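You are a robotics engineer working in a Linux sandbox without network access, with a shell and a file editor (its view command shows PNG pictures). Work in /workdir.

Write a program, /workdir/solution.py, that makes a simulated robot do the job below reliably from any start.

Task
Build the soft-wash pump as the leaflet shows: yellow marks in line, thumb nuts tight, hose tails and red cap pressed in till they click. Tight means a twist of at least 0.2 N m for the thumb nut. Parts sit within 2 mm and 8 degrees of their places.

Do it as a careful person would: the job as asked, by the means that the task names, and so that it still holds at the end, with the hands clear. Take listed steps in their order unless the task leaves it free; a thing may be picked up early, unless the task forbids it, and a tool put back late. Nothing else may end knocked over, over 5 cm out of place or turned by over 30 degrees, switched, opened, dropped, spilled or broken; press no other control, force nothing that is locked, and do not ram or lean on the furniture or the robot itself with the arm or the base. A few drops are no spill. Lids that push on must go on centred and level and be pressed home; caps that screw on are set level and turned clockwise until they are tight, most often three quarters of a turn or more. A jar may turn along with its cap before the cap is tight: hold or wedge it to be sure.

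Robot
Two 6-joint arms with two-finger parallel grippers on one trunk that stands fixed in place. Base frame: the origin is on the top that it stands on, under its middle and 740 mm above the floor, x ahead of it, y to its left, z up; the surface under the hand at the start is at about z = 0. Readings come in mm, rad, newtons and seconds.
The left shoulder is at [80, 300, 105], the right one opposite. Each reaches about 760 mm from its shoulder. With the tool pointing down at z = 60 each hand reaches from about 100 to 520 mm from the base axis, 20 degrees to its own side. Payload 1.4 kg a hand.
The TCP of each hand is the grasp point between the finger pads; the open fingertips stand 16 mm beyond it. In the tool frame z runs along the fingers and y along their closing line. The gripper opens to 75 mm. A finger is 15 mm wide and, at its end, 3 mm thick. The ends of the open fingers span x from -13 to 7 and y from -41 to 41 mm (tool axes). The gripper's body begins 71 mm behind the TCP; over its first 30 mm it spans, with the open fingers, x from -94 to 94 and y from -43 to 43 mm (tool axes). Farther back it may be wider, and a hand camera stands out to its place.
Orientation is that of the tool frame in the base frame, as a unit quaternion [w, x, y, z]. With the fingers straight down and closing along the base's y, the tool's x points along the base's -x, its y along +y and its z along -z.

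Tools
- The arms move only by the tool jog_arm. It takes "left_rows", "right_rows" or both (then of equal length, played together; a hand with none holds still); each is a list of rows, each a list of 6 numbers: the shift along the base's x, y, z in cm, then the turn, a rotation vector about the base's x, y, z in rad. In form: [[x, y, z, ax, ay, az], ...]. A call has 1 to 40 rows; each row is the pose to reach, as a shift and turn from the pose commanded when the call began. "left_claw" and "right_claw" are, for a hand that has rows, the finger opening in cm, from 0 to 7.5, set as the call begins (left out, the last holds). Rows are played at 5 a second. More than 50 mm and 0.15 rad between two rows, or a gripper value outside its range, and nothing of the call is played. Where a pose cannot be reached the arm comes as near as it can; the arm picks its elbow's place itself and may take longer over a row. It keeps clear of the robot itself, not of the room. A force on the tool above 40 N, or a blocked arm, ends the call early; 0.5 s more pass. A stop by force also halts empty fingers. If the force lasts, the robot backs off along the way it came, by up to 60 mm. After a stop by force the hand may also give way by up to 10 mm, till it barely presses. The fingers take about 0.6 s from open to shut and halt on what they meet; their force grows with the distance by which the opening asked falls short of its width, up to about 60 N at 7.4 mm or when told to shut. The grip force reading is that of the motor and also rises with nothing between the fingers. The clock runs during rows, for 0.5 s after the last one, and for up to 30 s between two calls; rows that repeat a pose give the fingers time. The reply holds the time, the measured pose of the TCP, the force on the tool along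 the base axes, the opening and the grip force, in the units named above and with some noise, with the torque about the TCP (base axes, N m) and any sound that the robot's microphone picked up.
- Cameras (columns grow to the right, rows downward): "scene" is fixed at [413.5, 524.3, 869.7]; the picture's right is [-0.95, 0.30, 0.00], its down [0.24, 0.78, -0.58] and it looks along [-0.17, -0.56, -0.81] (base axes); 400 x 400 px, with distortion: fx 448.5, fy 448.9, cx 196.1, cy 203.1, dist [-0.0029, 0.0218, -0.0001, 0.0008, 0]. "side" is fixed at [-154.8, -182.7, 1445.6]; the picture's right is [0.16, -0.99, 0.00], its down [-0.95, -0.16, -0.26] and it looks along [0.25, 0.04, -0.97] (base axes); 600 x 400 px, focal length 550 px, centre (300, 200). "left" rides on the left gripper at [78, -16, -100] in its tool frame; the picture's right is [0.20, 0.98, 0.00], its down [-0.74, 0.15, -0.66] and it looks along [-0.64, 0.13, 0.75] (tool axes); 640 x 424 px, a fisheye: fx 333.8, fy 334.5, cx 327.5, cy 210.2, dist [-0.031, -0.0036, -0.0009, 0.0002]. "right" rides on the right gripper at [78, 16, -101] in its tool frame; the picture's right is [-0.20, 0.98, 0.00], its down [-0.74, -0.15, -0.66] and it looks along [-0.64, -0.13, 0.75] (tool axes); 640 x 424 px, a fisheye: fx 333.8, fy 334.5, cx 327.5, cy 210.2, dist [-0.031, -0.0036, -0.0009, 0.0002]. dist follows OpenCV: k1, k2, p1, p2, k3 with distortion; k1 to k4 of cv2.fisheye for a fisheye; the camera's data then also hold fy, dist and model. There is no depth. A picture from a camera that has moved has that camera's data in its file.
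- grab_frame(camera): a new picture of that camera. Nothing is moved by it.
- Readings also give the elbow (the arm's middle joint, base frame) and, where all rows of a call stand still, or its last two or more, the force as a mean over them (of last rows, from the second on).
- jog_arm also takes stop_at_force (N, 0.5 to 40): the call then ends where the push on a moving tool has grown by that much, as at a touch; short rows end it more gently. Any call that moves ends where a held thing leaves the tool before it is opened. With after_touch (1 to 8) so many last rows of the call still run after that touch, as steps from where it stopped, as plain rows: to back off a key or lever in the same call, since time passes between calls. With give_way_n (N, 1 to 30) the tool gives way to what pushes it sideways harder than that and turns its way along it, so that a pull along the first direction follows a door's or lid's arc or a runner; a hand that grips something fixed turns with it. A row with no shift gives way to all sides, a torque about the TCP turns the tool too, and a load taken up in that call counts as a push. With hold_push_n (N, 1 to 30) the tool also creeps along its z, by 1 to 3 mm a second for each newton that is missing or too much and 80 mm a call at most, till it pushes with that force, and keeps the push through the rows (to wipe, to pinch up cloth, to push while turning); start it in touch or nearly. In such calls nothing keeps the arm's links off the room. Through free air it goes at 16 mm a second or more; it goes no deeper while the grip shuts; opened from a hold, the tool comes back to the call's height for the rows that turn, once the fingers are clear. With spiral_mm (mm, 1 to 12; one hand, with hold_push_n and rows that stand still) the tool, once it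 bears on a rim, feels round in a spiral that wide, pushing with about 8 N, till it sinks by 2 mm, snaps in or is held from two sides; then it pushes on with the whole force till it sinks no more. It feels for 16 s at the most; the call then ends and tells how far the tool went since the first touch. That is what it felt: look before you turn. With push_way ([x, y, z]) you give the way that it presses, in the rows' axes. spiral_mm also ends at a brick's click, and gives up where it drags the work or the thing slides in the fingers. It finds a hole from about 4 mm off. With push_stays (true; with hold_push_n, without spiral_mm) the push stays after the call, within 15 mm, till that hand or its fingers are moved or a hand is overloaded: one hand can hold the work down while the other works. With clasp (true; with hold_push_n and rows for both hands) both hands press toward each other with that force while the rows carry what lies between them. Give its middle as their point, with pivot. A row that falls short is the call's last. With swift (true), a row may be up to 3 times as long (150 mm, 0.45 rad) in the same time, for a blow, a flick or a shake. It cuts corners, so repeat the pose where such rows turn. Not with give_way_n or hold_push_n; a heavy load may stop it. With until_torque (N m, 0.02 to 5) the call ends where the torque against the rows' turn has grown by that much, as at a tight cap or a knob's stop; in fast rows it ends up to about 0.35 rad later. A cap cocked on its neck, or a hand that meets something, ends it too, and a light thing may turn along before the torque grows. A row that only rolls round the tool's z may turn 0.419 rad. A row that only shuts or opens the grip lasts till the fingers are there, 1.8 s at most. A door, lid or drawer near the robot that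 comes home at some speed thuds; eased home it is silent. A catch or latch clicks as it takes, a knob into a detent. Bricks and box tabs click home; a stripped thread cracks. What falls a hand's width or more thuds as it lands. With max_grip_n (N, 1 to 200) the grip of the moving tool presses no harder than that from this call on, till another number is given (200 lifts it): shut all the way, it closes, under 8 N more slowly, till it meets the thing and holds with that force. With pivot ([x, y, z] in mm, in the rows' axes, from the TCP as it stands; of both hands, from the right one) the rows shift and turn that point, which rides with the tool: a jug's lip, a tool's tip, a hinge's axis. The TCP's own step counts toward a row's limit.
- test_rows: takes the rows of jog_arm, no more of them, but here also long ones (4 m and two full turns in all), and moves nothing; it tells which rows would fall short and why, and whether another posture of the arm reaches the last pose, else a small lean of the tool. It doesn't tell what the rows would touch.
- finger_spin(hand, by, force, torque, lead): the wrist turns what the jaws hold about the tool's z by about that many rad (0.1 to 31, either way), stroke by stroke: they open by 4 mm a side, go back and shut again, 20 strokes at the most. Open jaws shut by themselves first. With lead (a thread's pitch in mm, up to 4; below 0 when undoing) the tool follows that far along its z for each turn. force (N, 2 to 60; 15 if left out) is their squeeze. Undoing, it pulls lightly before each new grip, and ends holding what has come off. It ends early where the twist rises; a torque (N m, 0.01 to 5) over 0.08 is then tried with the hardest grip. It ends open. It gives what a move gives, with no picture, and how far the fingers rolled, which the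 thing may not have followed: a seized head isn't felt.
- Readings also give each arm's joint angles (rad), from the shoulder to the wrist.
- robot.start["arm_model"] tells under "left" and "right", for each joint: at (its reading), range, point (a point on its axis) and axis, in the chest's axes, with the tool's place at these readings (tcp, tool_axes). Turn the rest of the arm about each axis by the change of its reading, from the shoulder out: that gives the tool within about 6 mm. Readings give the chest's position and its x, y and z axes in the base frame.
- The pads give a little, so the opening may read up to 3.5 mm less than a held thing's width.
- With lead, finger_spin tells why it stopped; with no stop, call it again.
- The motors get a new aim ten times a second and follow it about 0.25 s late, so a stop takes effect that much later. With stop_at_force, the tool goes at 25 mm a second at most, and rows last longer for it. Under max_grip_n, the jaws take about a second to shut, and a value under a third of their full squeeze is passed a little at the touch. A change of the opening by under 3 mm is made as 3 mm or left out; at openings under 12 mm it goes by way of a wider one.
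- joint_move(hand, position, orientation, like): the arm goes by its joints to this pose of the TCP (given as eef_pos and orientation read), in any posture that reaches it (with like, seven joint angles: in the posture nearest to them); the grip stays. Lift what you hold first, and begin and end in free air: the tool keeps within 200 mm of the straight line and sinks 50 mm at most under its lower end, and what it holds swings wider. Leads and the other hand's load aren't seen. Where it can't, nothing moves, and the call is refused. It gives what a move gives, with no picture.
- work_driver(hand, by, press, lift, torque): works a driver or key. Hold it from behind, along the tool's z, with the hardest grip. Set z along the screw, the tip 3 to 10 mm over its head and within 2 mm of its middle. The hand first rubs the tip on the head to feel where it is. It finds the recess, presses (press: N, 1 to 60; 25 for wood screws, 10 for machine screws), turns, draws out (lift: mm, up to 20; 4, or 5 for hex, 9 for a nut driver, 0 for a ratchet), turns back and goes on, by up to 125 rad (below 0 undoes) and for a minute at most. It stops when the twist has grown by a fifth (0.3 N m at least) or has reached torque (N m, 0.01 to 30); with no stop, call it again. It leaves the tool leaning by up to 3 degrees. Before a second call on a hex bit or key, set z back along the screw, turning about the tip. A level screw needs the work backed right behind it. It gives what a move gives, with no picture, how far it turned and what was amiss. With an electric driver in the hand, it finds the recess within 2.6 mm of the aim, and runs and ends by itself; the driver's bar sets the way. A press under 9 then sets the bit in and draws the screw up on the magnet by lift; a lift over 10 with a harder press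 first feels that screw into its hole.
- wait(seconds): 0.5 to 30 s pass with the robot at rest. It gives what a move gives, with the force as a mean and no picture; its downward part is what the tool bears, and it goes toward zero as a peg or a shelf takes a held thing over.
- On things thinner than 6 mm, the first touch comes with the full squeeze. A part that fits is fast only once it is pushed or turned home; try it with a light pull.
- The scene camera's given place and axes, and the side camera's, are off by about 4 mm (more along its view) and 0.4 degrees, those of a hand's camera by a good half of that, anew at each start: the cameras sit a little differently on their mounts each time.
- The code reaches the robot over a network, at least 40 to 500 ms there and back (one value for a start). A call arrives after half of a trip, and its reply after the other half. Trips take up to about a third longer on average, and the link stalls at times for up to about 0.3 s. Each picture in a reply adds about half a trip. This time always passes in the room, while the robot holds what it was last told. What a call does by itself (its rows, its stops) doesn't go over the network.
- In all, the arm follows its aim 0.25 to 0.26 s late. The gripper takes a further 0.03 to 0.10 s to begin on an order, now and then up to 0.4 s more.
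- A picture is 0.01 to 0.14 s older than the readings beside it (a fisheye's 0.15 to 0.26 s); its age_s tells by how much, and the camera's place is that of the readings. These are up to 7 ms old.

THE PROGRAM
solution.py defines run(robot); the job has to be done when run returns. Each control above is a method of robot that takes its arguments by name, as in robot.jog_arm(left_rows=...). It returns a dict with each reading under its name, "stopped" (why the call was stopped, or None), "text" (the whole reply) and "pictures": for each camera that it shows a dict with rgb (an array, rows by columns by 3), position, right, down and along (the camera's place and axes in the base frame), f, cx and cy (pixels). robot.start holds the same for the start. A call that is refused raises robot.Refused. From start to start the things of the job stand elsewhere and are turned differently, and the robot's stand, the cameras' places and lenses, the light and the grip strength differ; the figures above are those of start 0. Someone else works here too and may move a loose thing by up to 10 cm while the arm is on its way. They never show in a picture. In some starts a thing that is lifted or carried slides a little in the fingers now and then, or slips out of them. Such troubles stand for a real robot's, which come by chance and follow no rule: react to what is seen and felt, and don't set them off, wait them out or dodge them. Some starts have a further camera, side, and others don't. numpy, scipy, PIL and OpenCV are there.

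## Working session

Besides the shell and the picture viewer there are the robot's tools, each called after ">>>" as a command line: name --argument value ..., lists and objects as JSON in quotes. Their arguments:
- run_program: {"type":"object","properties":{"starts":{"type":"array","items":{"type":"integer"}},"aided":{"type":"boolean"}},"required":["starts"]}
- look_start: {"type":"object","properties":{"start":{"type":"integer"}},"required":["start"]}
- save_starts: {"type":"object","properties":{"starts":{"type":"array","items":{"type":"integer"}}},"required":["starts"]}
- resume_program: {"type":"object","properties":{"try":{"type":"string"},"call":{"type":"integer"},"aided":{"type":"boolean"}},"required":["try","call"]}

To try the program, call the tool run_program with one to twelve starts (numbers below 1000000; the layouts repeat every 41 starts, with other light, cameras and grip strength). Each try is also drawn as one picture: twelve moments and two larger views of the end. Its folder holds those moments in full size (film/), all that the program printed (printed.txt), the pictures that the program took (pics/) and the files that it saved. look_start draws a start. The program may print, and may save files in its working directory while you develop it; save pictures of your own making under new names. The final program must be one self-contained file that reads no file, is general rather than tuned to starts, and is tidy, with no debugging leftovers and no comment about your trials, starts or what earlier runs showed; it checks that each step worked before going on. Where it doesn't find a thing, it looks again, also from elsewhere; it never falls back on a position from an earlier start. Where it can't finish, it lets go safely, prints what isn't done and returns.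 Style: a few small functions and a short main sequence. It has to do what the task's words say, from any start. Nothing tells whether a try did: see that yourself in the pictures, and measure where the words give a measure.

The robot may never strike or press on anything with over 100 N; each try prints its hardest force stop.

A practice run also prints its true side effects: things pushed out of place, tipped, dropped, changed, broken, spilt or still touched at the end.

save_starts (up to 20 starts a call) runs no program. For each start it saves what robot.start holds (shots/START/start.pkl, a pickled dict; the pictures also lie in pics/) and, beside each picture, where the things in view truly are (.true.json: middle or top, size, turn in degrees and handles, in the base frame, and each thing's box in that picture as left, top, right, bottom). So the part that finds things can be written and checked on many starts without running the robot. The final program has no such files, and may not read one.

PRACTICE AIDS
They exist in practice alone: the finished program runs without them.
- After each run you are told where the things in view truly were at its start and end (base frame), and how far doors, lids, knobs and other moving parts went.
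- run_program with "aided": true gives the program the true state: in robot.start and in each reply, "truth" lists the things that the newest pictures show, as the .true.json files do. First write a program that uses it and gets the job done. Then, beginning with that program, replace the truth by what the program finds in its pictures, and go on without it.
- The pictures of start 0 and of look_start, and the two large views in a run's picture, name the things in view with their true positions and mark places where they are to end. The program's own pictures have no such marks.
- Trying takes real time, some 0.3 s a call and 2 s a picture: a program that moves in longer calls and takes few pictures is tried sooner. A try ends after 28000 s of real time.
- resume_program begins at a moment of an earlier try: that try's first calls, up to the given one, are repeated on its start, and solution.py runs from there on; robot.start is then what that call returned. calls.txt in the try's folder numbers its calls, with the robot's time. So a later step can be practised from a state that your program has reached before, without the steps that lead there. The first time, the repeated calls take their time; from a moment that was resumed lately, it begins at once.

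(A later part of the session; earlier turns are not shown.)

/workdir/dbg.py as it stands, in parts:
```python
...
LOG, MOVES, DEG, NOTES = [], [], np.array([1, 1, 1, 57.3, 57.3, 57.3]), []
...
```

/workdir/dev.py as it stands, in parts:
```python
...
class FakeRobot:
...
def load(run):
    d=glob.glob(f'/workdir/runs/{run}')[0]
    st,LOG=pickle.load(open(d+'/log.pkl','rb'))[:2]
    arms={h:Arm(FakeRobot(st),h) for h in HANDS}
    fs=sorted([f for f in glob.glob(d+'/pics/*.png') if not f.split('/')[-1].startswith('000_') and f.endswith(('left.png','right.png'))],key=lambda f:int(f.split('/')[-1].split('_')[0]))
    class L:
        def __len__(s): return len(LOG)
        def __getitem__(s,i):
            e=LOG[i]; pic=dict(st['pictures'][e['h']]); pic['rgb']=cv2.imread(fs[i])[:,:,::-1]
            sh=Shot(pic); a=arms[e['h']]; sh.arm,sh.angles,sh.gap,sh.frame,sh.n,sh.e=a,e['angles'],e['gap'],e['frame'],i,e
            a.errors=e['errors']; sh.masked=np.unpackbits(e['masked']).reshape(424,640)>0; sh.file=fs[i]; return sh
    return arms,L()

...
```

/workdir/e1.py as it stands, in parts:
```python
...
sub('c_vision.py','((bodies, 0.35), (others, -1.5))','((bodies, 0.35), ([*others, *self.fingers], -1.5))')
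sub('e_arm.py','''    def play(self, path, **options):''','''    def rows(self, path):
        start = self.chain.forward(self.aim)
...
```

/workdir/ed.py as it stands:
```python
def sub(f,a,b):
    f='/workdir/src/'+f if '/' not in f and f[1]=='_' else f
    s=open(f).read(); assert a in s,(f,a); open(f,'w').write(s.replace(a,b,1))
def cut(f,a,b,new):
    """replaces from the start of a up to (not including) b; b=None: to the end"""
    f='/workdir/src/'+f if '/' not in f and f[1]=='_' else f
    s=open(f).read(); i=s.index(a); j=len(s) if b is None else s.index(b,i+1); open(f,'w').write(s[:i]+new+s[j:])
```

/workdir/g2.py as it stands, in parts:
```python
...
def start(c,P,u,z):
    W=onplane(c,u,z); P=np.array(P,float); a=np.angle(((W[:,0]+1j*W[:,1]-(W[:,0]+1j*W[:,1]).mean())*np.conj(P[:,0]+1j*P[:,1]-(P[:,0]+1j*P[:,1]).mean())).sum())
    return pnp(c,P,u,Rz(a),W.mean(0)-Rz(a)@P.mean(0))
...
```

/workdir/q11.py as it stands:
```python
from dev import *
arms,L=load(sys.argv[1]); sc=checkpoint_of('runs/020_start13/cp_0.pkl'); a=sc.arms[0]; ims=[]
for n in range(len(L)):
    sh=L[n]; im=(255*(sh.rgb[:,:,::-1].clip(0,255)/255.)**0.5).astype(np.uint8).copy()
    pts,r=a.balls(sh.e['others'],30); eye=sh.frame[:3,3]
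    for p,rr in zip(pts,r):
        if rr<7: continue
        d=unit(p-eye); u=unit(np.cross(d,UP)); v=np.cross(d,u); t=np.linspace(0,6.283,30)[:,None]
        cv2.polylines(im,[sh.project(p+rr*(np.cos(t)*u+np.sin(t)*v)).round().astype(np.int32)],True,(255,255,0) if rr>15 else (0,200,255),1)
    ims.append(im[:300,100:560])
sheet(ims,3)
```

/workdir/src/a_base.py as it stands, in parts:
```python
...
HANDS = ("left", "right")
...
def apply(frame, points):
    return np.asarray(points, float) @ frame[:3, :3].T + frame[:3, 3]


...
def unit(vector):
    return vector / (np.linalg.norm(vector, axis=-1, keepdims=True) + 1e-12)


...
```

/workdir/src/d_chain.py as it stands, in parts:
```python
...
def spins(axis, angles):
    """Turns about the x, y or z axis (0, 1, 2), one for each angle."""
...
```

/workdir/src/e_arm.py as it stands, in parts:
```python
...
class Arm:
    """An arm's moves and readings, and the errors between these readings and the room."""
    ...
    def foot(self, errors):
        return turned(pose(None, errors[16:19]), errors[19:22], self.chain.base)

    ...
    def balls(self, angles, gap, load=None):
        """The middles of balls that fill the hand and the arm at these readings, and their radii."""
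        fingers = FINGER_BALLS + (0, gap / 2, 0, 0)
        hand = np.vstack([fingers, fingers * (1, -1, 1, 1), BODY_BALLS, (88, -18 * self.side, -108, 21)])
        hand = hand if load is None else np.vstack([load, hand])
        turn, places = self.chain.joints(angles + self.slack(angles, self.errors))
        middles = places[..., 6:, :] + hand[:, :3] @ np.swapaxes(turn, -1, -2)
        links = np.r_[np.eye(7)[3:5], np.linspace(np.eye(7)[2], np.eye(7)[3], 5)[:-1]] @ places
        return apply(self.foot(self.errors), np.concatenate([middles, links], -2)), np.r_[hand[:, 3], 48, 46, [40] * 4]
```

View /workdir/v/a.png

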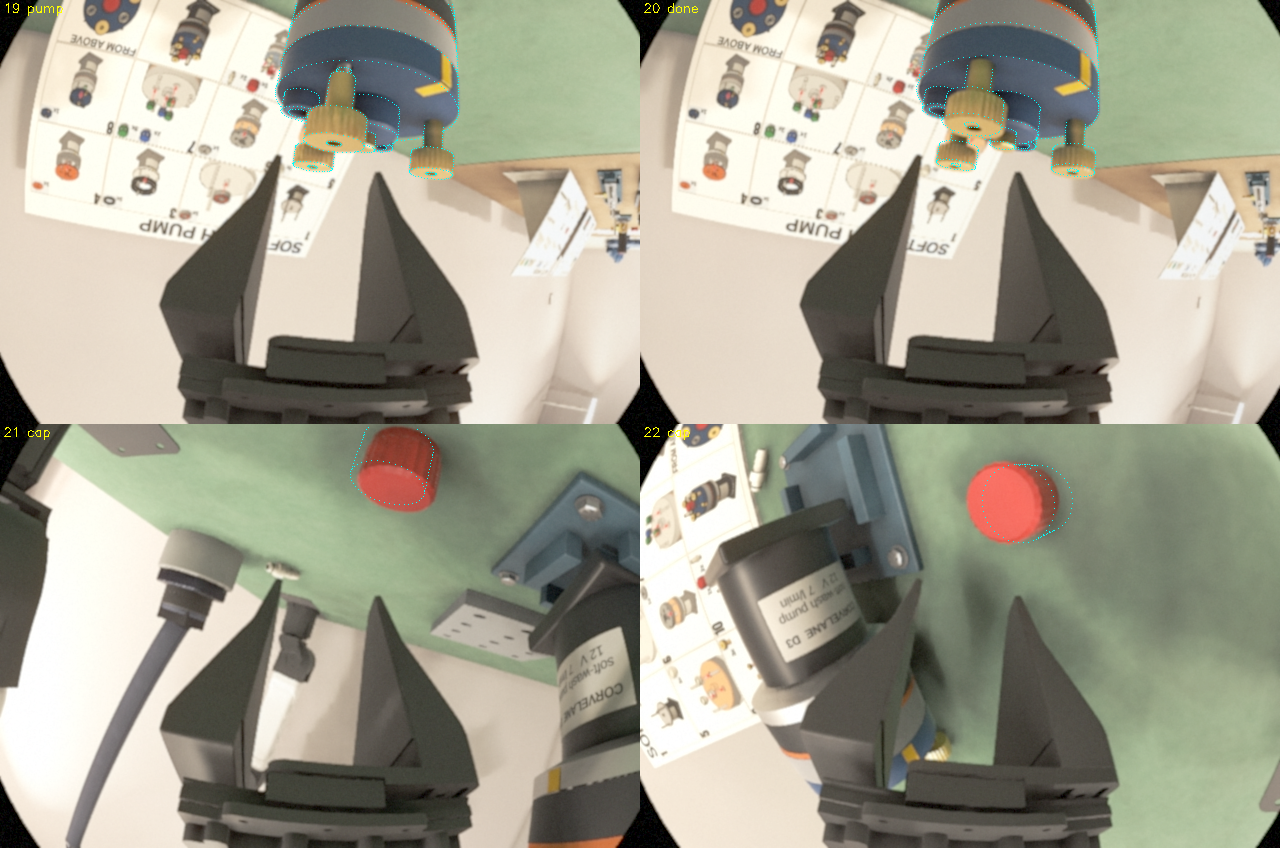

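```bash
cd /workdir && python3 - <<'E'
from ed import *
sub('/workdir/dev.py',"    arms={h:Arm(FakeRobot(st),h) for h in HANDS}\n","    if 'right' not in st['pictures'] or 'left' not in st['pictures']: st=pickle.load(open('/workdir/shots/%s/start.pkl'%d.split('start')[-1],'rb'))\n    arms={h:Arm(FakeRobot(st),h) for h in HANDS}\n")
sub('/workdir/dev.py',"    class L:","    fs=fs[-len(LOG):]\n    class L:")
E
python3 q11.py 025_start13; cat runs/025_start13/notes.txt
```

```text
(no output)
```

View /workdir/v/a.png

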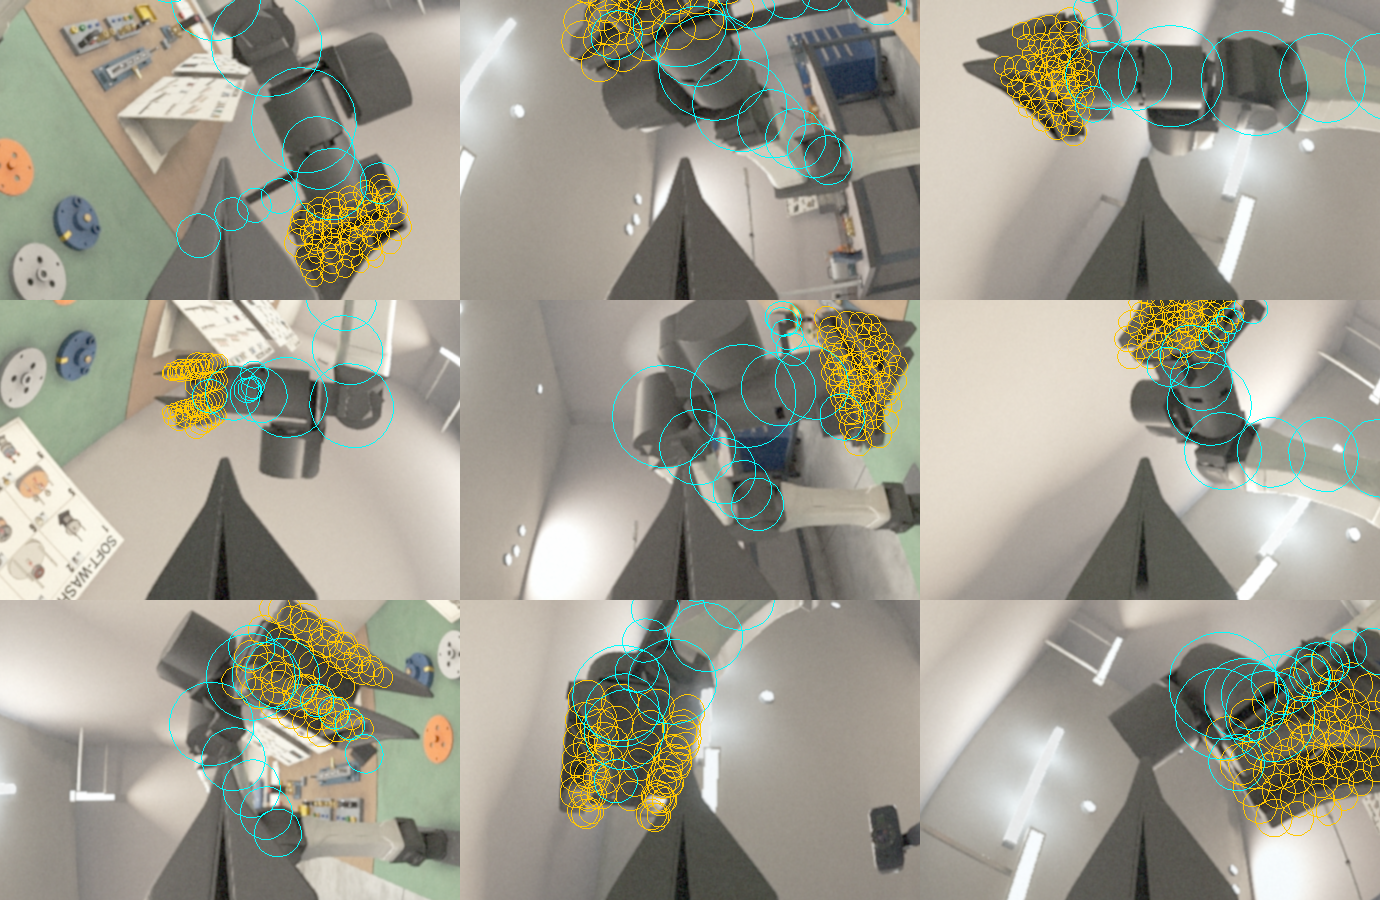

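```bash
cd /workdir && python3 - <<'E'
from ed import *
cut('e_arm.py','        links = np.r_[np.eye(7)[3:5]',None,'''        links = np.r_[np.eye(7)[3:5], np.linspace(np.eye(7)[2], np.eye(7)[3], 5)[:-1]] @ places
        motor = places[..., 4, :] + 64 * unit(np.cross(places[..., 4, :] - places[..., 3, :], spins(2, angles[..., 0])[..., 1]))
        middles = np.concatenate([middles, motor[..., None, :], links], -2)
        return apply(self.foot(self.errors), middles), np.r_[hand[:, 3], 44, 50, 46, [44] * 4]
''')
E
python3 q11.py 025_start13
```

```text
(no output)
```

View /workdir/v/a.png

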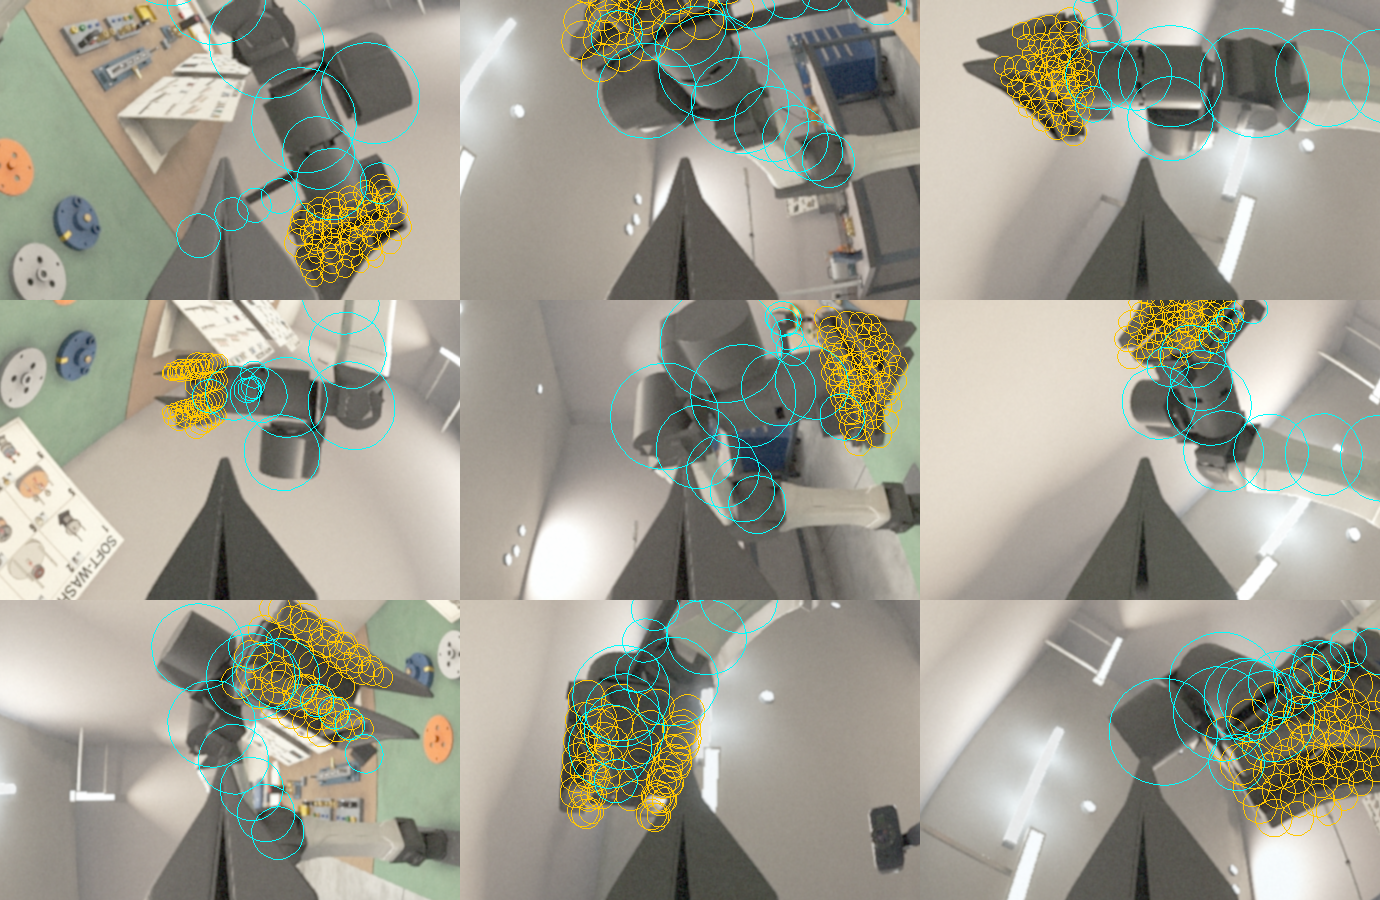

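```bash
cd /workdir && python3 - <<'E'
import pickle
L=pickle.load(open('/workdir/runs/024_start4/log.pkl','rb'))[1]
t=L[22]['truth']; t=t['things'] if isinstance(t,dict) else t
for x in t:
    if 'cap' in x['name'] or 'motor' in x['name'] or 'leaf' in x['name']: print(x)
E
python3 - <<'E'
import glob,json,collections
c=collections.Counter()
for f in glob.glob('/workdir/shots/*/pics/*.true.json'):
    for x in json.load(open(f))['things']:
        if 'cap' in x['name'] or 'tail' in x['name']: c[(x['name'],x['tilt'],x['centre'][2])]+=1
print(c)
E
cat truth.py | head -30
```

```text
{'name': 'pressure cap', 'centre': [224.0, 221.0, 12.0], 'size': [32.0, 32.0, 24.0], 'yaw': -57.0, 'tilt': 0, 'foot_top_z': [0.0, 24.0]}
{'name': 'pump motor', 'centre': [353.0, 279.0, 56.0], 'size': [104.0, 104.0, 167.0], 'yaw': 86.0, 'tilt': 93, 'foot_top_z': [-1.0, 112.0]}
{'name': 'pump leaflet', 'centre': [608.0, 157.0, 133.0], 'size': [420.0, 193.0, 265.0], 'yaw': -88.0, 'tilt': 0, 'foot_top_z': [0.0, 265.0]}
Counter({('hose tail', 98, 8.0): 164, ('hose tail', 0, 25.0): 4})
import json,glob
def things(i):
    out=[]
    for f in sorted(glob.glob(f'/workdir/shots/{i}/pics/*.true.json')):
        for t in json.load(open(f))['things']:
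            if not any(o['name']==t['name'] and o.get('centre')==t.get('centre') for o in out): out.append(t)
    return out
```

```bash
cd /workdir && ls && wc -l src/* && cat mk.sh t.py aid.py dbg.py
```

```text
__pycache__
aid.py
brief.py
c1.pkl
c1.py
c2.py
c3.py
c4.py
cam.py
dbg.py
dev.py
e1.py
e2.py
e3.py
ed.py
fake.py
fitg.py
fits.py
g1.py
g2.py
g3.pkl
g3.py
g4.py
g5.py
kin.py
mk.sh
mos.py
p1.py
p2.py
pics
q1.py
q10.py
q11.py
q2.py
q3.py
q4.py
q5.py
q6.py
q7.py
q8.py
q9.py
rims.py
runs
shots
show.py
solution.py
src
start0
t.py
t2.py
truth.py
v
xlib.py
   94 src/a_base.py
  130 src/b_shapes.py
  153 src/c_vision.py
   70 src/d_chain.py
  191 src/e_arm.py
  115 src/f_scene.py
   78 src/g_moves.py
   96 src/h_calibration.py
  103 src/i_colour.py
  103 src/j_identify.py
   34 src/k_seats.py
   34 src/k_survey.py
  125 src/l_grasps.py
   91 src/m_handling.py
  107 src/n_seating.py
   60 src/o_nuts.py
 1584 total
#!/bin/bash
# mk.sh [test file] [checkpoint]: development build
cd /workdir; cat src/[a-y]_*.py aid.py ${1:-src/z_main.py} dbg.py > solution.py
if [ -n "$2" ]; then echo "SAVED = _zl.decompress(_b64.b64decode('$(python3 -c "import sys,zlib,base64;print(base64.b64encode(zlib.compress(open('$2','rb').read())).decode())")'))" >> solution.py
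python3 -c "
import pickle,pickletools
for op,a,_ in pickletools.genops(open('$2','rb').read()):
    if op.name.startswith('BININT'): print('resume at call',a); break"
else echo "SAVED = None" >> solution.py; fi
python3 -m py_compile solution.py


def run(robot):
    if SAVED: scene = restore(robot, SAVED)
    else:
        scene = Scene(robot)
        find_motor(scene)
        for arm in scene.arms: learn_errors(scene, arm)
        shots = [s for arm in scene.arms[::-1] for s in survey(scene, arm, spots_of(scene, arm))]
        for s in shots: read_hues(scene, s); LOG[s.n]['note'] = 'survey'; LOG[s.n]['others'] = s.others
        find_leaflet(scene, shots)
        truth = robot.start['truth']; truth = truth['things'] if isinstance(truth, dict) else truth
        scene.loose = [t for t in map(thing_of, truth) if t]
        checkpoint(scene, 0)
    for k, seat in enumerate(STEPS[:13]):
        if k >= len(scene.built) - 1:
            mount(scene, seat)
            checkpoint(scene, k + 1)


NAME={'cam bearing':'bearing','diaphragm piston':'piston','inlet valve':'inlet','outlet valve':'outlet','thumb nut':'nut','hose tail':'tail','drive housing':'housing','diaphragm plate':'diaphragm','valve plate':'plate','pump cover':'cover'}
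def thing_of(t):
    k = NAME.get(t['name']) or ('cap' if 'cap' in t['name'] else None)
    if k is None: return None
    yaw = t['yaw'] + (90 if k in PLATES else 180 if k == 'nut' else 0)
    th = Thing(k, SHAPES[k].resting(np.radians(t['tilt']), np.radians(yaw), np.array(t['centre']) * (1, 1, 0)))
    th.frame[2, 3] += t['centre'][2] - th.middle[2] if abs(t['centre'][2] - th.middle[2]) > 2.5 else 0
    return th


import pickle as _pk, traceback as _tb, io as _io, os as _os, base64 as _b64, zlib as _zl
np.set_printoptions(suppress=True, linewidth=200, precision=1)
LOG, MOVES, DEG, NOTES = [], [], np.array([1, 1, 1, 57.3, 57.3, 57.3]), []
_shot = Arm.shot
def _s(self):
    s = _shot(self)
    s.n = len(LOG)
    LOG.append(dict(h=self.name, angles=s.angles, gap=self.gap, frame=s.frame, errors=self.errors.copy(), t=self.reply['time_s'], masked=np.packbits(s.masked), draw=[], text=[], truth=TRUTH[0]))
    return s
Arm.shot = _s
CALLS = [0]
def note(shot, *items, draw=()):
    def f(x):
        if isinstance(x, Fit): return 'sh %.2f/%d' % (x.share, x.count)
        if isinstance(x, float): return '%.2f' % x
        return str(x)
    text = ' '.join(map(f, items))
    NOTES.append('c%d ' % CALLS[0] + ('#%d ' % shot.n if shot is not None else '') + text)
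    if shot is not None:
        LOG[shot.n]['text'].append(text); LOG[shot.n]['others'] = getattr(shot, 'others', None)
        for bodies, frame, others in draw:
            view = shot.close_up() if len(bodies) == 1 and bodies[0][0] is not SHAPES['motor'] else shot
            LOG[shot.n]['draw'].append(view.outline([(s, frame @ a) for s, a in bodies], others)[1].astype(np.float32))
            LOG[shot.n].setdefault('fits', []).append(([(next(k for k in SHAPES if SHAPES[k] is s), a) for s, a in bodies], frame))
class _Proxy:
    def __init__(s, r): s.r = r; s.start = r.start; s.Refused = r.Refused
    def __getattr__(s, name):
        fn = getattr(s.r, name)
        def call(**o):
            rep = fn(**o); CALLS[0] += 1
            if 'truth' in rep: TRUTH[0] = rep['truth']
            if name in ('grab_frame', 'test_rows'): return rep
            for l in rep['text'].split('\n'):
                if l and not (l.startswith(('left_', 'right_', 'time_s', 'chest')) or 'joints allow' in l): note(None, '  !', l[:300])
            return rep
        return call
TRUTH = [None]
_play = Arm.play
def _p(self, path, **o):
    a0, q0 = self.aim, self.angles
    r = _play(self, path, **o)
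    MOVES.append(dict(c=CALLS[0], h=self.name, aim0=a0, q0=q0, path=np.array(path), q=self.angles, o=o, force=self.force, moment=self.reply[self.name + '_moment'], gap=self.gap))
    return r
Arm.play = _p
class _P(_pk.Pickler):
    def persistent_id(s, o):
        if isinstance(o, _Proxy): return 'robot'
        if isinstance(o, type) and globals().get(o.__name__) is o and o.__module__ == Arm.__module__: return 'class ' + o.__name__
        if isinstance(o, Shape):
            for k in SHAPES:
                if SHAPES[k] is o: return 'shape ' + k
        if isinstance(o, Shot): return 'none'
        if isinstance(o, dict) and 'pictures' in o: return 'reply'
def checkpoint(scene, name):
    b = _io.BytesIO(); _P(b).dump((CALLS[0], scene)); open('cp_%s.pkl' % name, 'wb').write(b.getvalue()); note(None, 'CHECKPOINT', name)
def restore(robot, data):
    class U(_pk.Unpickler):
        def persistent_load(s, i): return robot if i == 'robot' else robot.start if i == 'reply' else None if i == 'none' else globals()[i[6:]] if i[0] == 'c' else SHAPES[i[6:]]
    CALLS[0], scene = U(_io.BytesIO(data)).load()
    return scene
_run = run
def run(robot):
    try:
        _run(_Proxy(robot))
    except Exception:
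        note(None, _tb.format_exc()); print(_tb.format_exc()[-600:])
    open('notes.txt', 'w').write('\n'.join(NOTES) + '\n')
    _pk.dump(({k: v for k, v in robot.start.items() if k != 'truth'}, LOG, MOVES), open('log.pkl', 'wb'))
```

```bash
cd /workdir && cat src/a_base.py src/b_shapes.py src/c_vision.py
```

```text
"""Builds the soft-wash pump with two soft arms, guided by the hand cameras.

Lengths are in mm, angles in rad. A pose is a 4 x 4 matrix. The frame of a part has its origin in
the middle of the face that goes down in the pump, and z up along its axis.
"""
import copy
import functools
import itertools
from collections import namedtuple

import cv2
import numpy as np
from scipy.optimize import least_squares
from scipy.spatial.transform import Rotation

HANDS = ("left", "right")
UP = np.array([0.0, 0.0, 1.0])
TOOL_DOWN = np.diag([-1.0, 1.0, -1.0])
THIRD = 2 * np.pi / 3


# ---------------------------------------------------------------- geometry

def rot(vector):
    return cv2.Rodrigues(np.array(vector, float))[0]


def rotvec(matrix):
    return Rotation.from_matrix(matrix).as_rotvec()


def pose(turn=None, place=(0, 0, 0)):
    out = np.eye(4)
    out[:3, :3] = np.eye(3) if turn is None else turn
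    out[:3, 3] = place
    return out


def inv(frame):
    return pose(frame[:3, :3].T, -frame[:3, 3] @ frame[:3, :3])


def apply(frame, points):
    return np.asarray(points, float) @ frame[:3, :3].T + frame[:3, 3]


def shifted(frame, by):
    return pose(frame[:3, :3], frame[:3, 3] + by)


def twisted(frame, twist):
    """The frame shifted by twist[:3] and turned about its own origin by twist[3:]."""
    return pose(rot(twist[3:]) @ frame[:3, :3], frame[:3, 3] + twist[:3])


def between(start, end):
    return np.r_[end[:3, 3] - start[:3, 3], rotvec(end[:3, :3] @ start[:3, :3].T)]


def turned(frame, vector, about):
    return pose(rot(vector), about) @ shifted(frame, -np.asarray(about, float))


def unit(vector):
    return vector / (np.linalg.norm(vector, axis=-1, keepdims=True) + 1e-12)


def polar(radius, angle, height=0.0):
    return np.array([radius * np.cos(angle), radius * np.sin(angle), height])


def heading(vector):
    return np.arctan2(vector[1], vector[0])


def wrap(angle, period=2 * np.pi):
    return (angle + period / 2) % period - period / 2


def standing(place, yaw=0.0):
    return pose(rot(UP * yaw), place)


def aligned(frame, axis):
    """The frame turned the shortest way about its origin so that its z lies along the axis."""
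    cross = np.cross(frame[:3, 2], axis)
    angle = np.arctan2(np.linalg.norm(cross), frame[:3, 2] @ axis)
    way = unit(cross) if np.linalg.norm(cross) > 1e-9 else frame[:3, 0]
    return twisted(frame, np.r_[0, 0, 0, way * angle])


def lean(frame):
    return np.arccos(np.clip(frame[2, 2], -1, 1))


# ---------------------------------------------------------------- the parts

class Shape:
    """A body made of upright cylinders (x, y, low, high, radius) with round holes (x, y, height, radius)."""

    def __init__(self, solids, holes=(), bore=0.0):
        self.solids = np.array(solids, float)
        self.bore = bore
        self.radius = (np.hypot(*self.solids[:, :2].T) + self.solids[:, 4]).max()
        self.height = self.solids[:, 3].max()
        rims = [(x, y, z, r) for x, y, low, high, r in solids for z in (low, high)] + list(holes)
        points, tangents = [], []
        for x, y, z, r in rims:
            angles = np.linspace(0, 2 * np.pi, int(12 + 2 * r), endpoint=False)
            points += [polar(r, a, z) + (x, y, 0) for a in angles]
            tangents += [polar(1, a + np.pi / 2) for a in angles]
        self.rims, self.tangents = np.array(points), np.array(tangents)

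    def edges(self, eye):
        """Points and directions of the rims and of the outline seen from the eye."""
        points, tangents = [self.rims], [self.tangents]
        for x, y, low, high, r in self.solids:
            away = eye[:2] - (x, y)
            spread = np.arccos(min(1.0, r / (np.hypot(*away) + 1e-6)))
            count = int(2 + (high - low) / 2)
            rise = np.outer(low + (high - low) * (np.arange(count) + 0.5) / count, UP)
            for side in (-1, 1):
                points.append(polar(r, heading(away) + side * spread) + (x, y, 0) + rise)
                tangents.append(np.tile(UP, (count, 1)))
        return np.vstack(points), np.vstack(tangents)

    def hides(self, eye, points, skin=0.35):
        """Which of the points lie behind or inside the body, seen from the eye."""
        x, y, low, high, r = self.solids.T
        way = points - eye
        way[:, 2] = np.where(np.abs(way[:, 2]) < 1e-6, 1e-6, way[:, 2])
        square = (way[:, :2] ** 2).sum(1)[:, None] + 1e-9
        middle = -(way[:, :1] * (eye[0] - x) + way[:, 1:2] * (eye[1] - y)) / square
        miss = ((eye[0] - x) ** 2 + (eye[1] - y) ** 2) / square - middle ** 2
        half = np.sqrt(np.maximum((r - skin) ** 2 / square - miss, 0))
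        ends = (low + skin - eye[2]) / way[:, 2:], (high - skin - eye[2]) / way[:, 2:]
        enter = np.maximum(np.maximum(middle - half, np.minimum(*ends)), 0)
        leave = np.minimum(np.minimum(middle + half, np.maximum(*ends)), 1)
        hit = enter < leave
        if self.bore:
            free = np.sqrt(np.maximum((self.bore + skin) ** 2 / square - miss, 0))
            hit &= (enter < middle - free) | (leave > middle + free)
        return hit.any(1)

    def resting(self, tilt, yaw, place):
        """The body's frame when it rests at this tilt with its middle over the place."""
        turn = rot(UP * yaw) @ rot((0, tilt, 0))
        return pose(turn, place - turn[:, 2] * (1, 1, 0) * self.height / 2 - UP * (self.rims @ turn[2]).min())

    def balls(self, frame):
        """Balls (x, y, z, radius) along the body's rims, placed by the frame."""
        points = apply(frame, self.rims[::6])
        return np.c_[points, np.ones(len(points))]

    def distance(self, points):
        x, y, low, high, r = self.solids.T
        out = np.hypot(points[..., :1] - x, points[..., 1:2] - y)
        out = np.maximum(out - r, self.bore - out) if self.bore else out - r
        over = np.maximum(points[..., 2:] - high, low - points[..., 2:])
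        return (np.hypot(np.maximum(out, 0), np.maximum(over, 0)) + np.minimum(np.maximum(out, over), 0)).min(-1)


class Block:
    """A convex body: a box, with further faces (normal, point) cut off."""

    def __init__(self, low, high, *cuts):
        faces = [(e, high) for e in np.eye(3)] + [(-e, low) for e in np.eye(3)] + list(cuts)
        self.normals = unit(np.array([normal for normal, _ in faces], float))
        self.offsets = (self.normals * [point for _, point in faces]).sum(1)

    def distance(self, points):
        return (points @ self.normals.T - self.offsets).max(-1)

    def hides(self, eye, points, skin=0.0):
        height, rate = self.offsets - skin - self.normals @ eye, (points - eye) @ self.normals.T + 1e-9
        enter = np.where(rate < 0, height / rate, 0).max(1).clip(0)
        return enter < np.where(rate > 0, height / rate, 1).min(1).clip(None, 1)


def ring(radius, first, *rest, count=3):
    return [(*polar(radius, first + k * THIRD)[:2], *rest) for k in range(count)]


def stack(*steps):
    """Cylinders on one axis, from (height, radius) pairs going up."""
    tops = np.cumsum([height for height, _ in steps])
    return [(0, 0, top - height, top, radius) for top, (height, radius) in zip(tops, steps)]


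STUD_CIRCLE, STUD_TOP = 43.0, 70.5
SHAPES = {
    "motor": Shape([(0, 0, -10, 0, 52), (0, 0, 0, 12.5, 4.9)] + ring(STUD_CIRCLE, 0, 0, STUD_TOP, 2.6)),
    "housing": Shape(stack((20, 52)), ring(STUD_CIRCLE, 0, 20, 3.25) + [(0, 0, 20, 34), (0, 0, 0, 34)], bore=34),
    "diaphragm": Shape(stack((4, 52), (11.6, 7.9)), ring(STUD_CIRCLE, 0, 4, 3.3) + ring(25, THIRD / 2, 4, 5.85)),
    "plate": Shape(stack((20, 52), (10, 10.9)),
                   ring(STUD_CIRCLE, 0, 20, 3.3) + ring(25, THIRD / 2, 20, 6.25) + [(0, 0, 30, 6.4)]),
    "cover": Shape(stack((20, 52), (16, 19), (8, 6.9)) + ring(37, -THIRD / 2, 20, 30.5, 9.9, count=2),
                   ring(STUD_CIRCLE, 0, 20, 3.3) + ring(37, -THIRD / 2, 30.5, 5.8, count=2)),
    "bearing": Shape(stack((12, 16)), [(0, 0, 12, r) for r in (5.3, 8.3, 13.45)], bore=5.3),
    "piston": Shape(stack((6.8, 5.15), (8.8, 8.9)), [(0, 0, 15.6, 5.4)]),
    "inlet": Shape(stack((6, 5.25), (10, 7.7))),
    "outlet": Shape(stack((6, 5.25), (10, 7.7))),
    "nut": Shape(stack((20, 5.85), (12, 12.8)), [(0, 0, 0, 3.2), (0, 0, 32, 3.2)]),
    "tail": Shape(stack((10, 5.1), (12, 8.25), (20, 5.7))),
    "cap": Shape(stack((22, 15))),
}

# For each kind: its hue, how many there are, and the tilts at which it can rest on the bench.
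Kind = namedtuple("Kind", "hue count rests")
LEVEL, FLIPPED = np.pi / 2, np.pi
KINDS = {
    "housing": Kind("grey", 1, [0]),
    "diaphragm": Kind("orange", 1, [0]),
    "plate": Kind("grey", 1, [0]),
    "cover": Kind("blue", 1, [0]),
    "bearing": Kind("red", 1, [0, LEVEL]),
    "piston": Kind("grey", 3, [0, LEVEL, FLIPPED]),
    "inlet": Kind("green", 3, [0, LEVEL, FLIPPED]),
    "outlet": Kind("blue", 1, [0, LEVEL, FLIPPED]),
    "nut": Kind("brass", 3, [0, 1.24, LEVEL, FLIPPED]),
    "tail": Kind("grey", 2, [0, 1.71]),
    "cap": Kind("red", 1, [0, LEVEL, FLIPPED]),
}
PLATES = ("housing", "diaphragm", "plate", "cover")

# ---------------------------------------------------------------- pictures

class Shot:
    """A picture of a hand camera, with the pose from which it was taken."""

    def __init__(self, picture):
        self.rgb = cv2.GaussianBlur(picture["rgb"].astype(np.float32), (0, 0), 0.7)
        self.focal = np.array([picture["f"], picture["fy"]])
        self.centre = np.array([picture["cx"], picture["cy"]])
        self.bend = np.r_[np.array(picture["dist"])[::-1], 1.0]
        axes = np.array([picture["right"], picture["down"], picture["along"]]).T
        self.read = pose(Rotation.from_matrix(axes).as_matrix(), picture["position"])
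        self.frame = self.read
        self.masked = np.zeros(self.rgb.shape[:2], bool)
        self.arm = self.angles = self.hues = None
        self.fingers = []

    def placed(self):
        """Sets the camera's pose by what is now known of the arm's errors."""
        self.frame = self.arm.tool(self.angles) @ self.arm.lens()
        return self

    def close_up(self):
        """The same shot for things between the fingers, which hide only what lies behind them."""
        view, tool = copy.copy(self), self.arm.tool(self.angles)
        view.masked = np.zeros_like(self.masked)
        view.fingers = [(block, tool @ at) for block, at in self.arm.fingers(self.gap + 1)]
        return view

    def project(self, points):
        local = apply(inv(self.frame), np.atleast_2d(points))
        angle = np.arctan2(np.hypot(local[:, 0], local[:, 1]), local[:, 2])
        angle = np.minimum(angle, 1.5)
        return unit(local[:, :2]) * (angle * np.polyval(self.bend, angle ** 2))[:, None] * self.focal + self.centre

    def rays(self, pixels):
        flat = (np.atleast_2d(pixels) - self.centre) / self.focal
        angle = size = np.hypot(flat[:, 0], flat[:, 1])
        for _ in range(6):
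            angle = size / np.polyval(self.bend, angle ** 2)
        return np.c_[unit(flat) * np.sin(angle)[:, None], np.cos(angle)] @ self.frame[:3, :3].T

    def on_level(self, pixels, height):
        rays = self.rays(pixels)
        return self.frame[:3, 3] + rays * ((height - self.frame[2, 3]) / np.minimum(rays[:, 2:], -1e-3))

    def shows(self, pixels):
        rows, columns = self.masked.shape
        column, row = np.round(pixels).astype(int).T
        inside = (column > 2) & (column < columns - 3) & (row > 2) & (row < rows - 3)
        inside &= np.hypot(*((pixels - self.centre) / self.focal).T) < 0.97
        return inside & ~self.masked[row.clip(0, rows - 1), column.clip(0, columns - 1)]

    def sample(self, pixels, image=None):
        pixels = pixels.astype(np.float32)
        return cv2.remap(self.rgb if image is None else image, pixels[..., 0], pixels[..., 1], cv2.INTER_CUBIC,
                         borderMode=cv2.BORDER_REPLICATE)

    def outline(self, bodies, others=()):
        """The edges of the bodies that are in view: their points, pixels and normals in the picture."""
        eye = self.frame[:3, 3]
        found = [(frame, *shape.edges(apply(inv(frame), eye))) for shape, frame in bodies]
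        points = np.vstack([apply(frame, p) for frame, p, _ in found])
        tangents = np.vstack([t @ frame[:3, :3].T for frame, _, t in found])
        pixels = self.project(points)
        seen = self.shows(pixels)
        for group, skin in ((bodies, 0.35), ([*others, *self.fingers], -1.5)):
            for shape, frame in group:
                seen[seen] = ~shape.hides(apply(inv(frame), eye), apply(inv(frame), points[seen]), skin)
        along = unit(self.project(points[seen] + 0.1 * tangents[seen]) - pixels[seen])
        return points[seen], pixels[seen], along[:, ::-1] * (-1, 1)

    def nearest_edges(self, pixels, normals, reach):
        """Along each normal, the offset to the most likely edge and how strong that edge is."""
        steps = np.arange(-reach - 1, reach + 1.01, 0.5)
        line = pixels[:, None] + steps[:, None] * normals[:, None]
        side = (normals[:, ::-1] * (-1, 1))[:, None]
        profile = sum(self.sample(line + k * side) for k in (-1.2, 0, 1.2)) / 3
        slope = np.linalg.norm(profile[:, 2:] - profile[:, :-2], axis=2)
        before, at, after = slope[:, :-2], slope[:, 1:-1], slope[:, 2:]
        merit = ((at > before) & (at >= after)) * np.minimum(at, 20) * np.exp(-(steps[2:-2] / reach) ** 2)
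        best = np.arange(len(pixels)), merit.argmax(1)
        fine = 0.25 * (before - after)[best] / np.minimum((before + after - 2 * at)[best], -1e-6)
        return steps[2:-2][best[1]] + fine.clip(-0.25, 0.25), at[best] * (merit[best] > 0)

    def best_shift(self, pixels, normals, reach, slack=3):
        """The shift of an outline at which it meets the most edges that run its way, and its score."""
        low = np.floor(pixels.min(0)).astype(int) - reach - 4
        size = np.ceil(pixels.max(0)).astype(int) + reach + 5 - low
        window = cv2.warpAffine(self.rgb, np.c_[np.eye(2), -low], tuple(size), borderMode=cv2.BORDER_REPLICATE)
        dx, dy = (cv2.Sobel(window, -1, *order, scale=0.125) for order in ((1, 0), (0, 1)))
        xx, xy, yy = (dx * dx).sum(2), (dx * dy).sum(2), (dy * dy).sum(2)
        strength, way = np.sqrt(xx + yy), 0.5 * np.arctan2(2 * xy, xx - yy)
        strength = strength / (strength + 4)
        bins = np.round(np.arctan2(normals[:, 1], normals[:, 0]) * 12 / np.pi).astype(int) % 12
        total = np.zeros((2 * reach + 1,) * 2, np.float32)
        for k in np.unique(bins):
            match = strength * np.cos(way - k * np.pi / 12) ** 8
            match = cv2.blur(cv2.dilate(match, np.ones((slack, slack))), (3, 3))
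            for column, row in np.round(pixels[bins == k] - low).astype(int):
                total += match[row - reach:row + reach + 1, column - reach:column + reach + 1]
        row, column = np.unravel_index(total.argmax(), total.shape)
        return np.array([column - reach, row - reach]), total.max() / len(pixels)


class Fit:
    """A pose found in pictures, what they tell about it, and the share of edges that were met."""

    def __init__(self, frame, information, share, count):
        self.frame, self.information, self.share, self.count = frame, information, share, count


def fit_edges(shots, bodies, frame, spread, reaches=(6, 4, 3, 2, 2), others=(), guess=None):
    """Moves the frame, in which the bodies are given, till their edges lie on those of the pictures.

    spread is how far the frame may be from the guess: six standard deviations or an information matrix.
    """
    guess = frame if guess is None else guess
    prior = spread if np.ndim(spread) == 2 else np.diag(np.array(spread, float) ** -2)
    for reach in reaches:
        rows, offsets, strengths = [], [], []
        for shot in shots:
            points, pixels, normals = shot.outline([(shape, frame @ at) for shape, at in bodies], others)
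            if len(points):
                offset, strength = shot.nearest_edges(pixels, normals, reach)
                slope = np.stack([((shot.project(points + 0.1 * e) - pixels) * normals).sum(1) * 10
                                  for e in np.eye(3)], 1)
                rows.append(np.c_[slope, np.cross(points - frame[:3, 3], slope)])
                offsets.append(offset)
                strengths.append(strength)
        if sum(map(len, offsets)) < 8:
            return Fit(frame, np.zeros((6, 6)), 0.0, 0)
        rows, offsets, strengths = np.vstack(rows), np.concatenate(offsets), np.concatenate(strengths)
        step, pull = np.zeros(6), prior @ between(frame, guess)
        for soft in (1.0, 0.6, 0.35, 0.25, 0.25):
            misses = offsets - rows @ step
            weights = np.clip((strengths - 2) / 8, 0, 1) / (1 + (misses / (soft * reach)) ** 2) ** 2
            information = rows.T @ (rows * weights[:, None])
            step = np.linalg.solve(information + prior, rows.T @ (weights * offsets) + pull)
        frame = twisted(frame, step)
    return Fit(frame, information, np.mean((np.abs(misses) < 0.9) & (strengths > 2.5)), len(misses))


def search_edges(shot, bodies, frame, reach, others=(), slack=3):
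    """The frame swung about the camera to where the bodies' edges match best, and the score there."""
    _, pixels, normals = shot.outline([(shape, frame @ at) for shape, at in bodies], others)
    if len(pixels) < 8:
        return frame, 0.0
    shift, score = shot.best_shift(pixels, normals, reach, slack)
    old, new = shot.rays([pixels.mean(0), pixels.mean(0) + shift])
    return turned(frame, np.cross(old, new), shot.frame[:3, 3]), score
```

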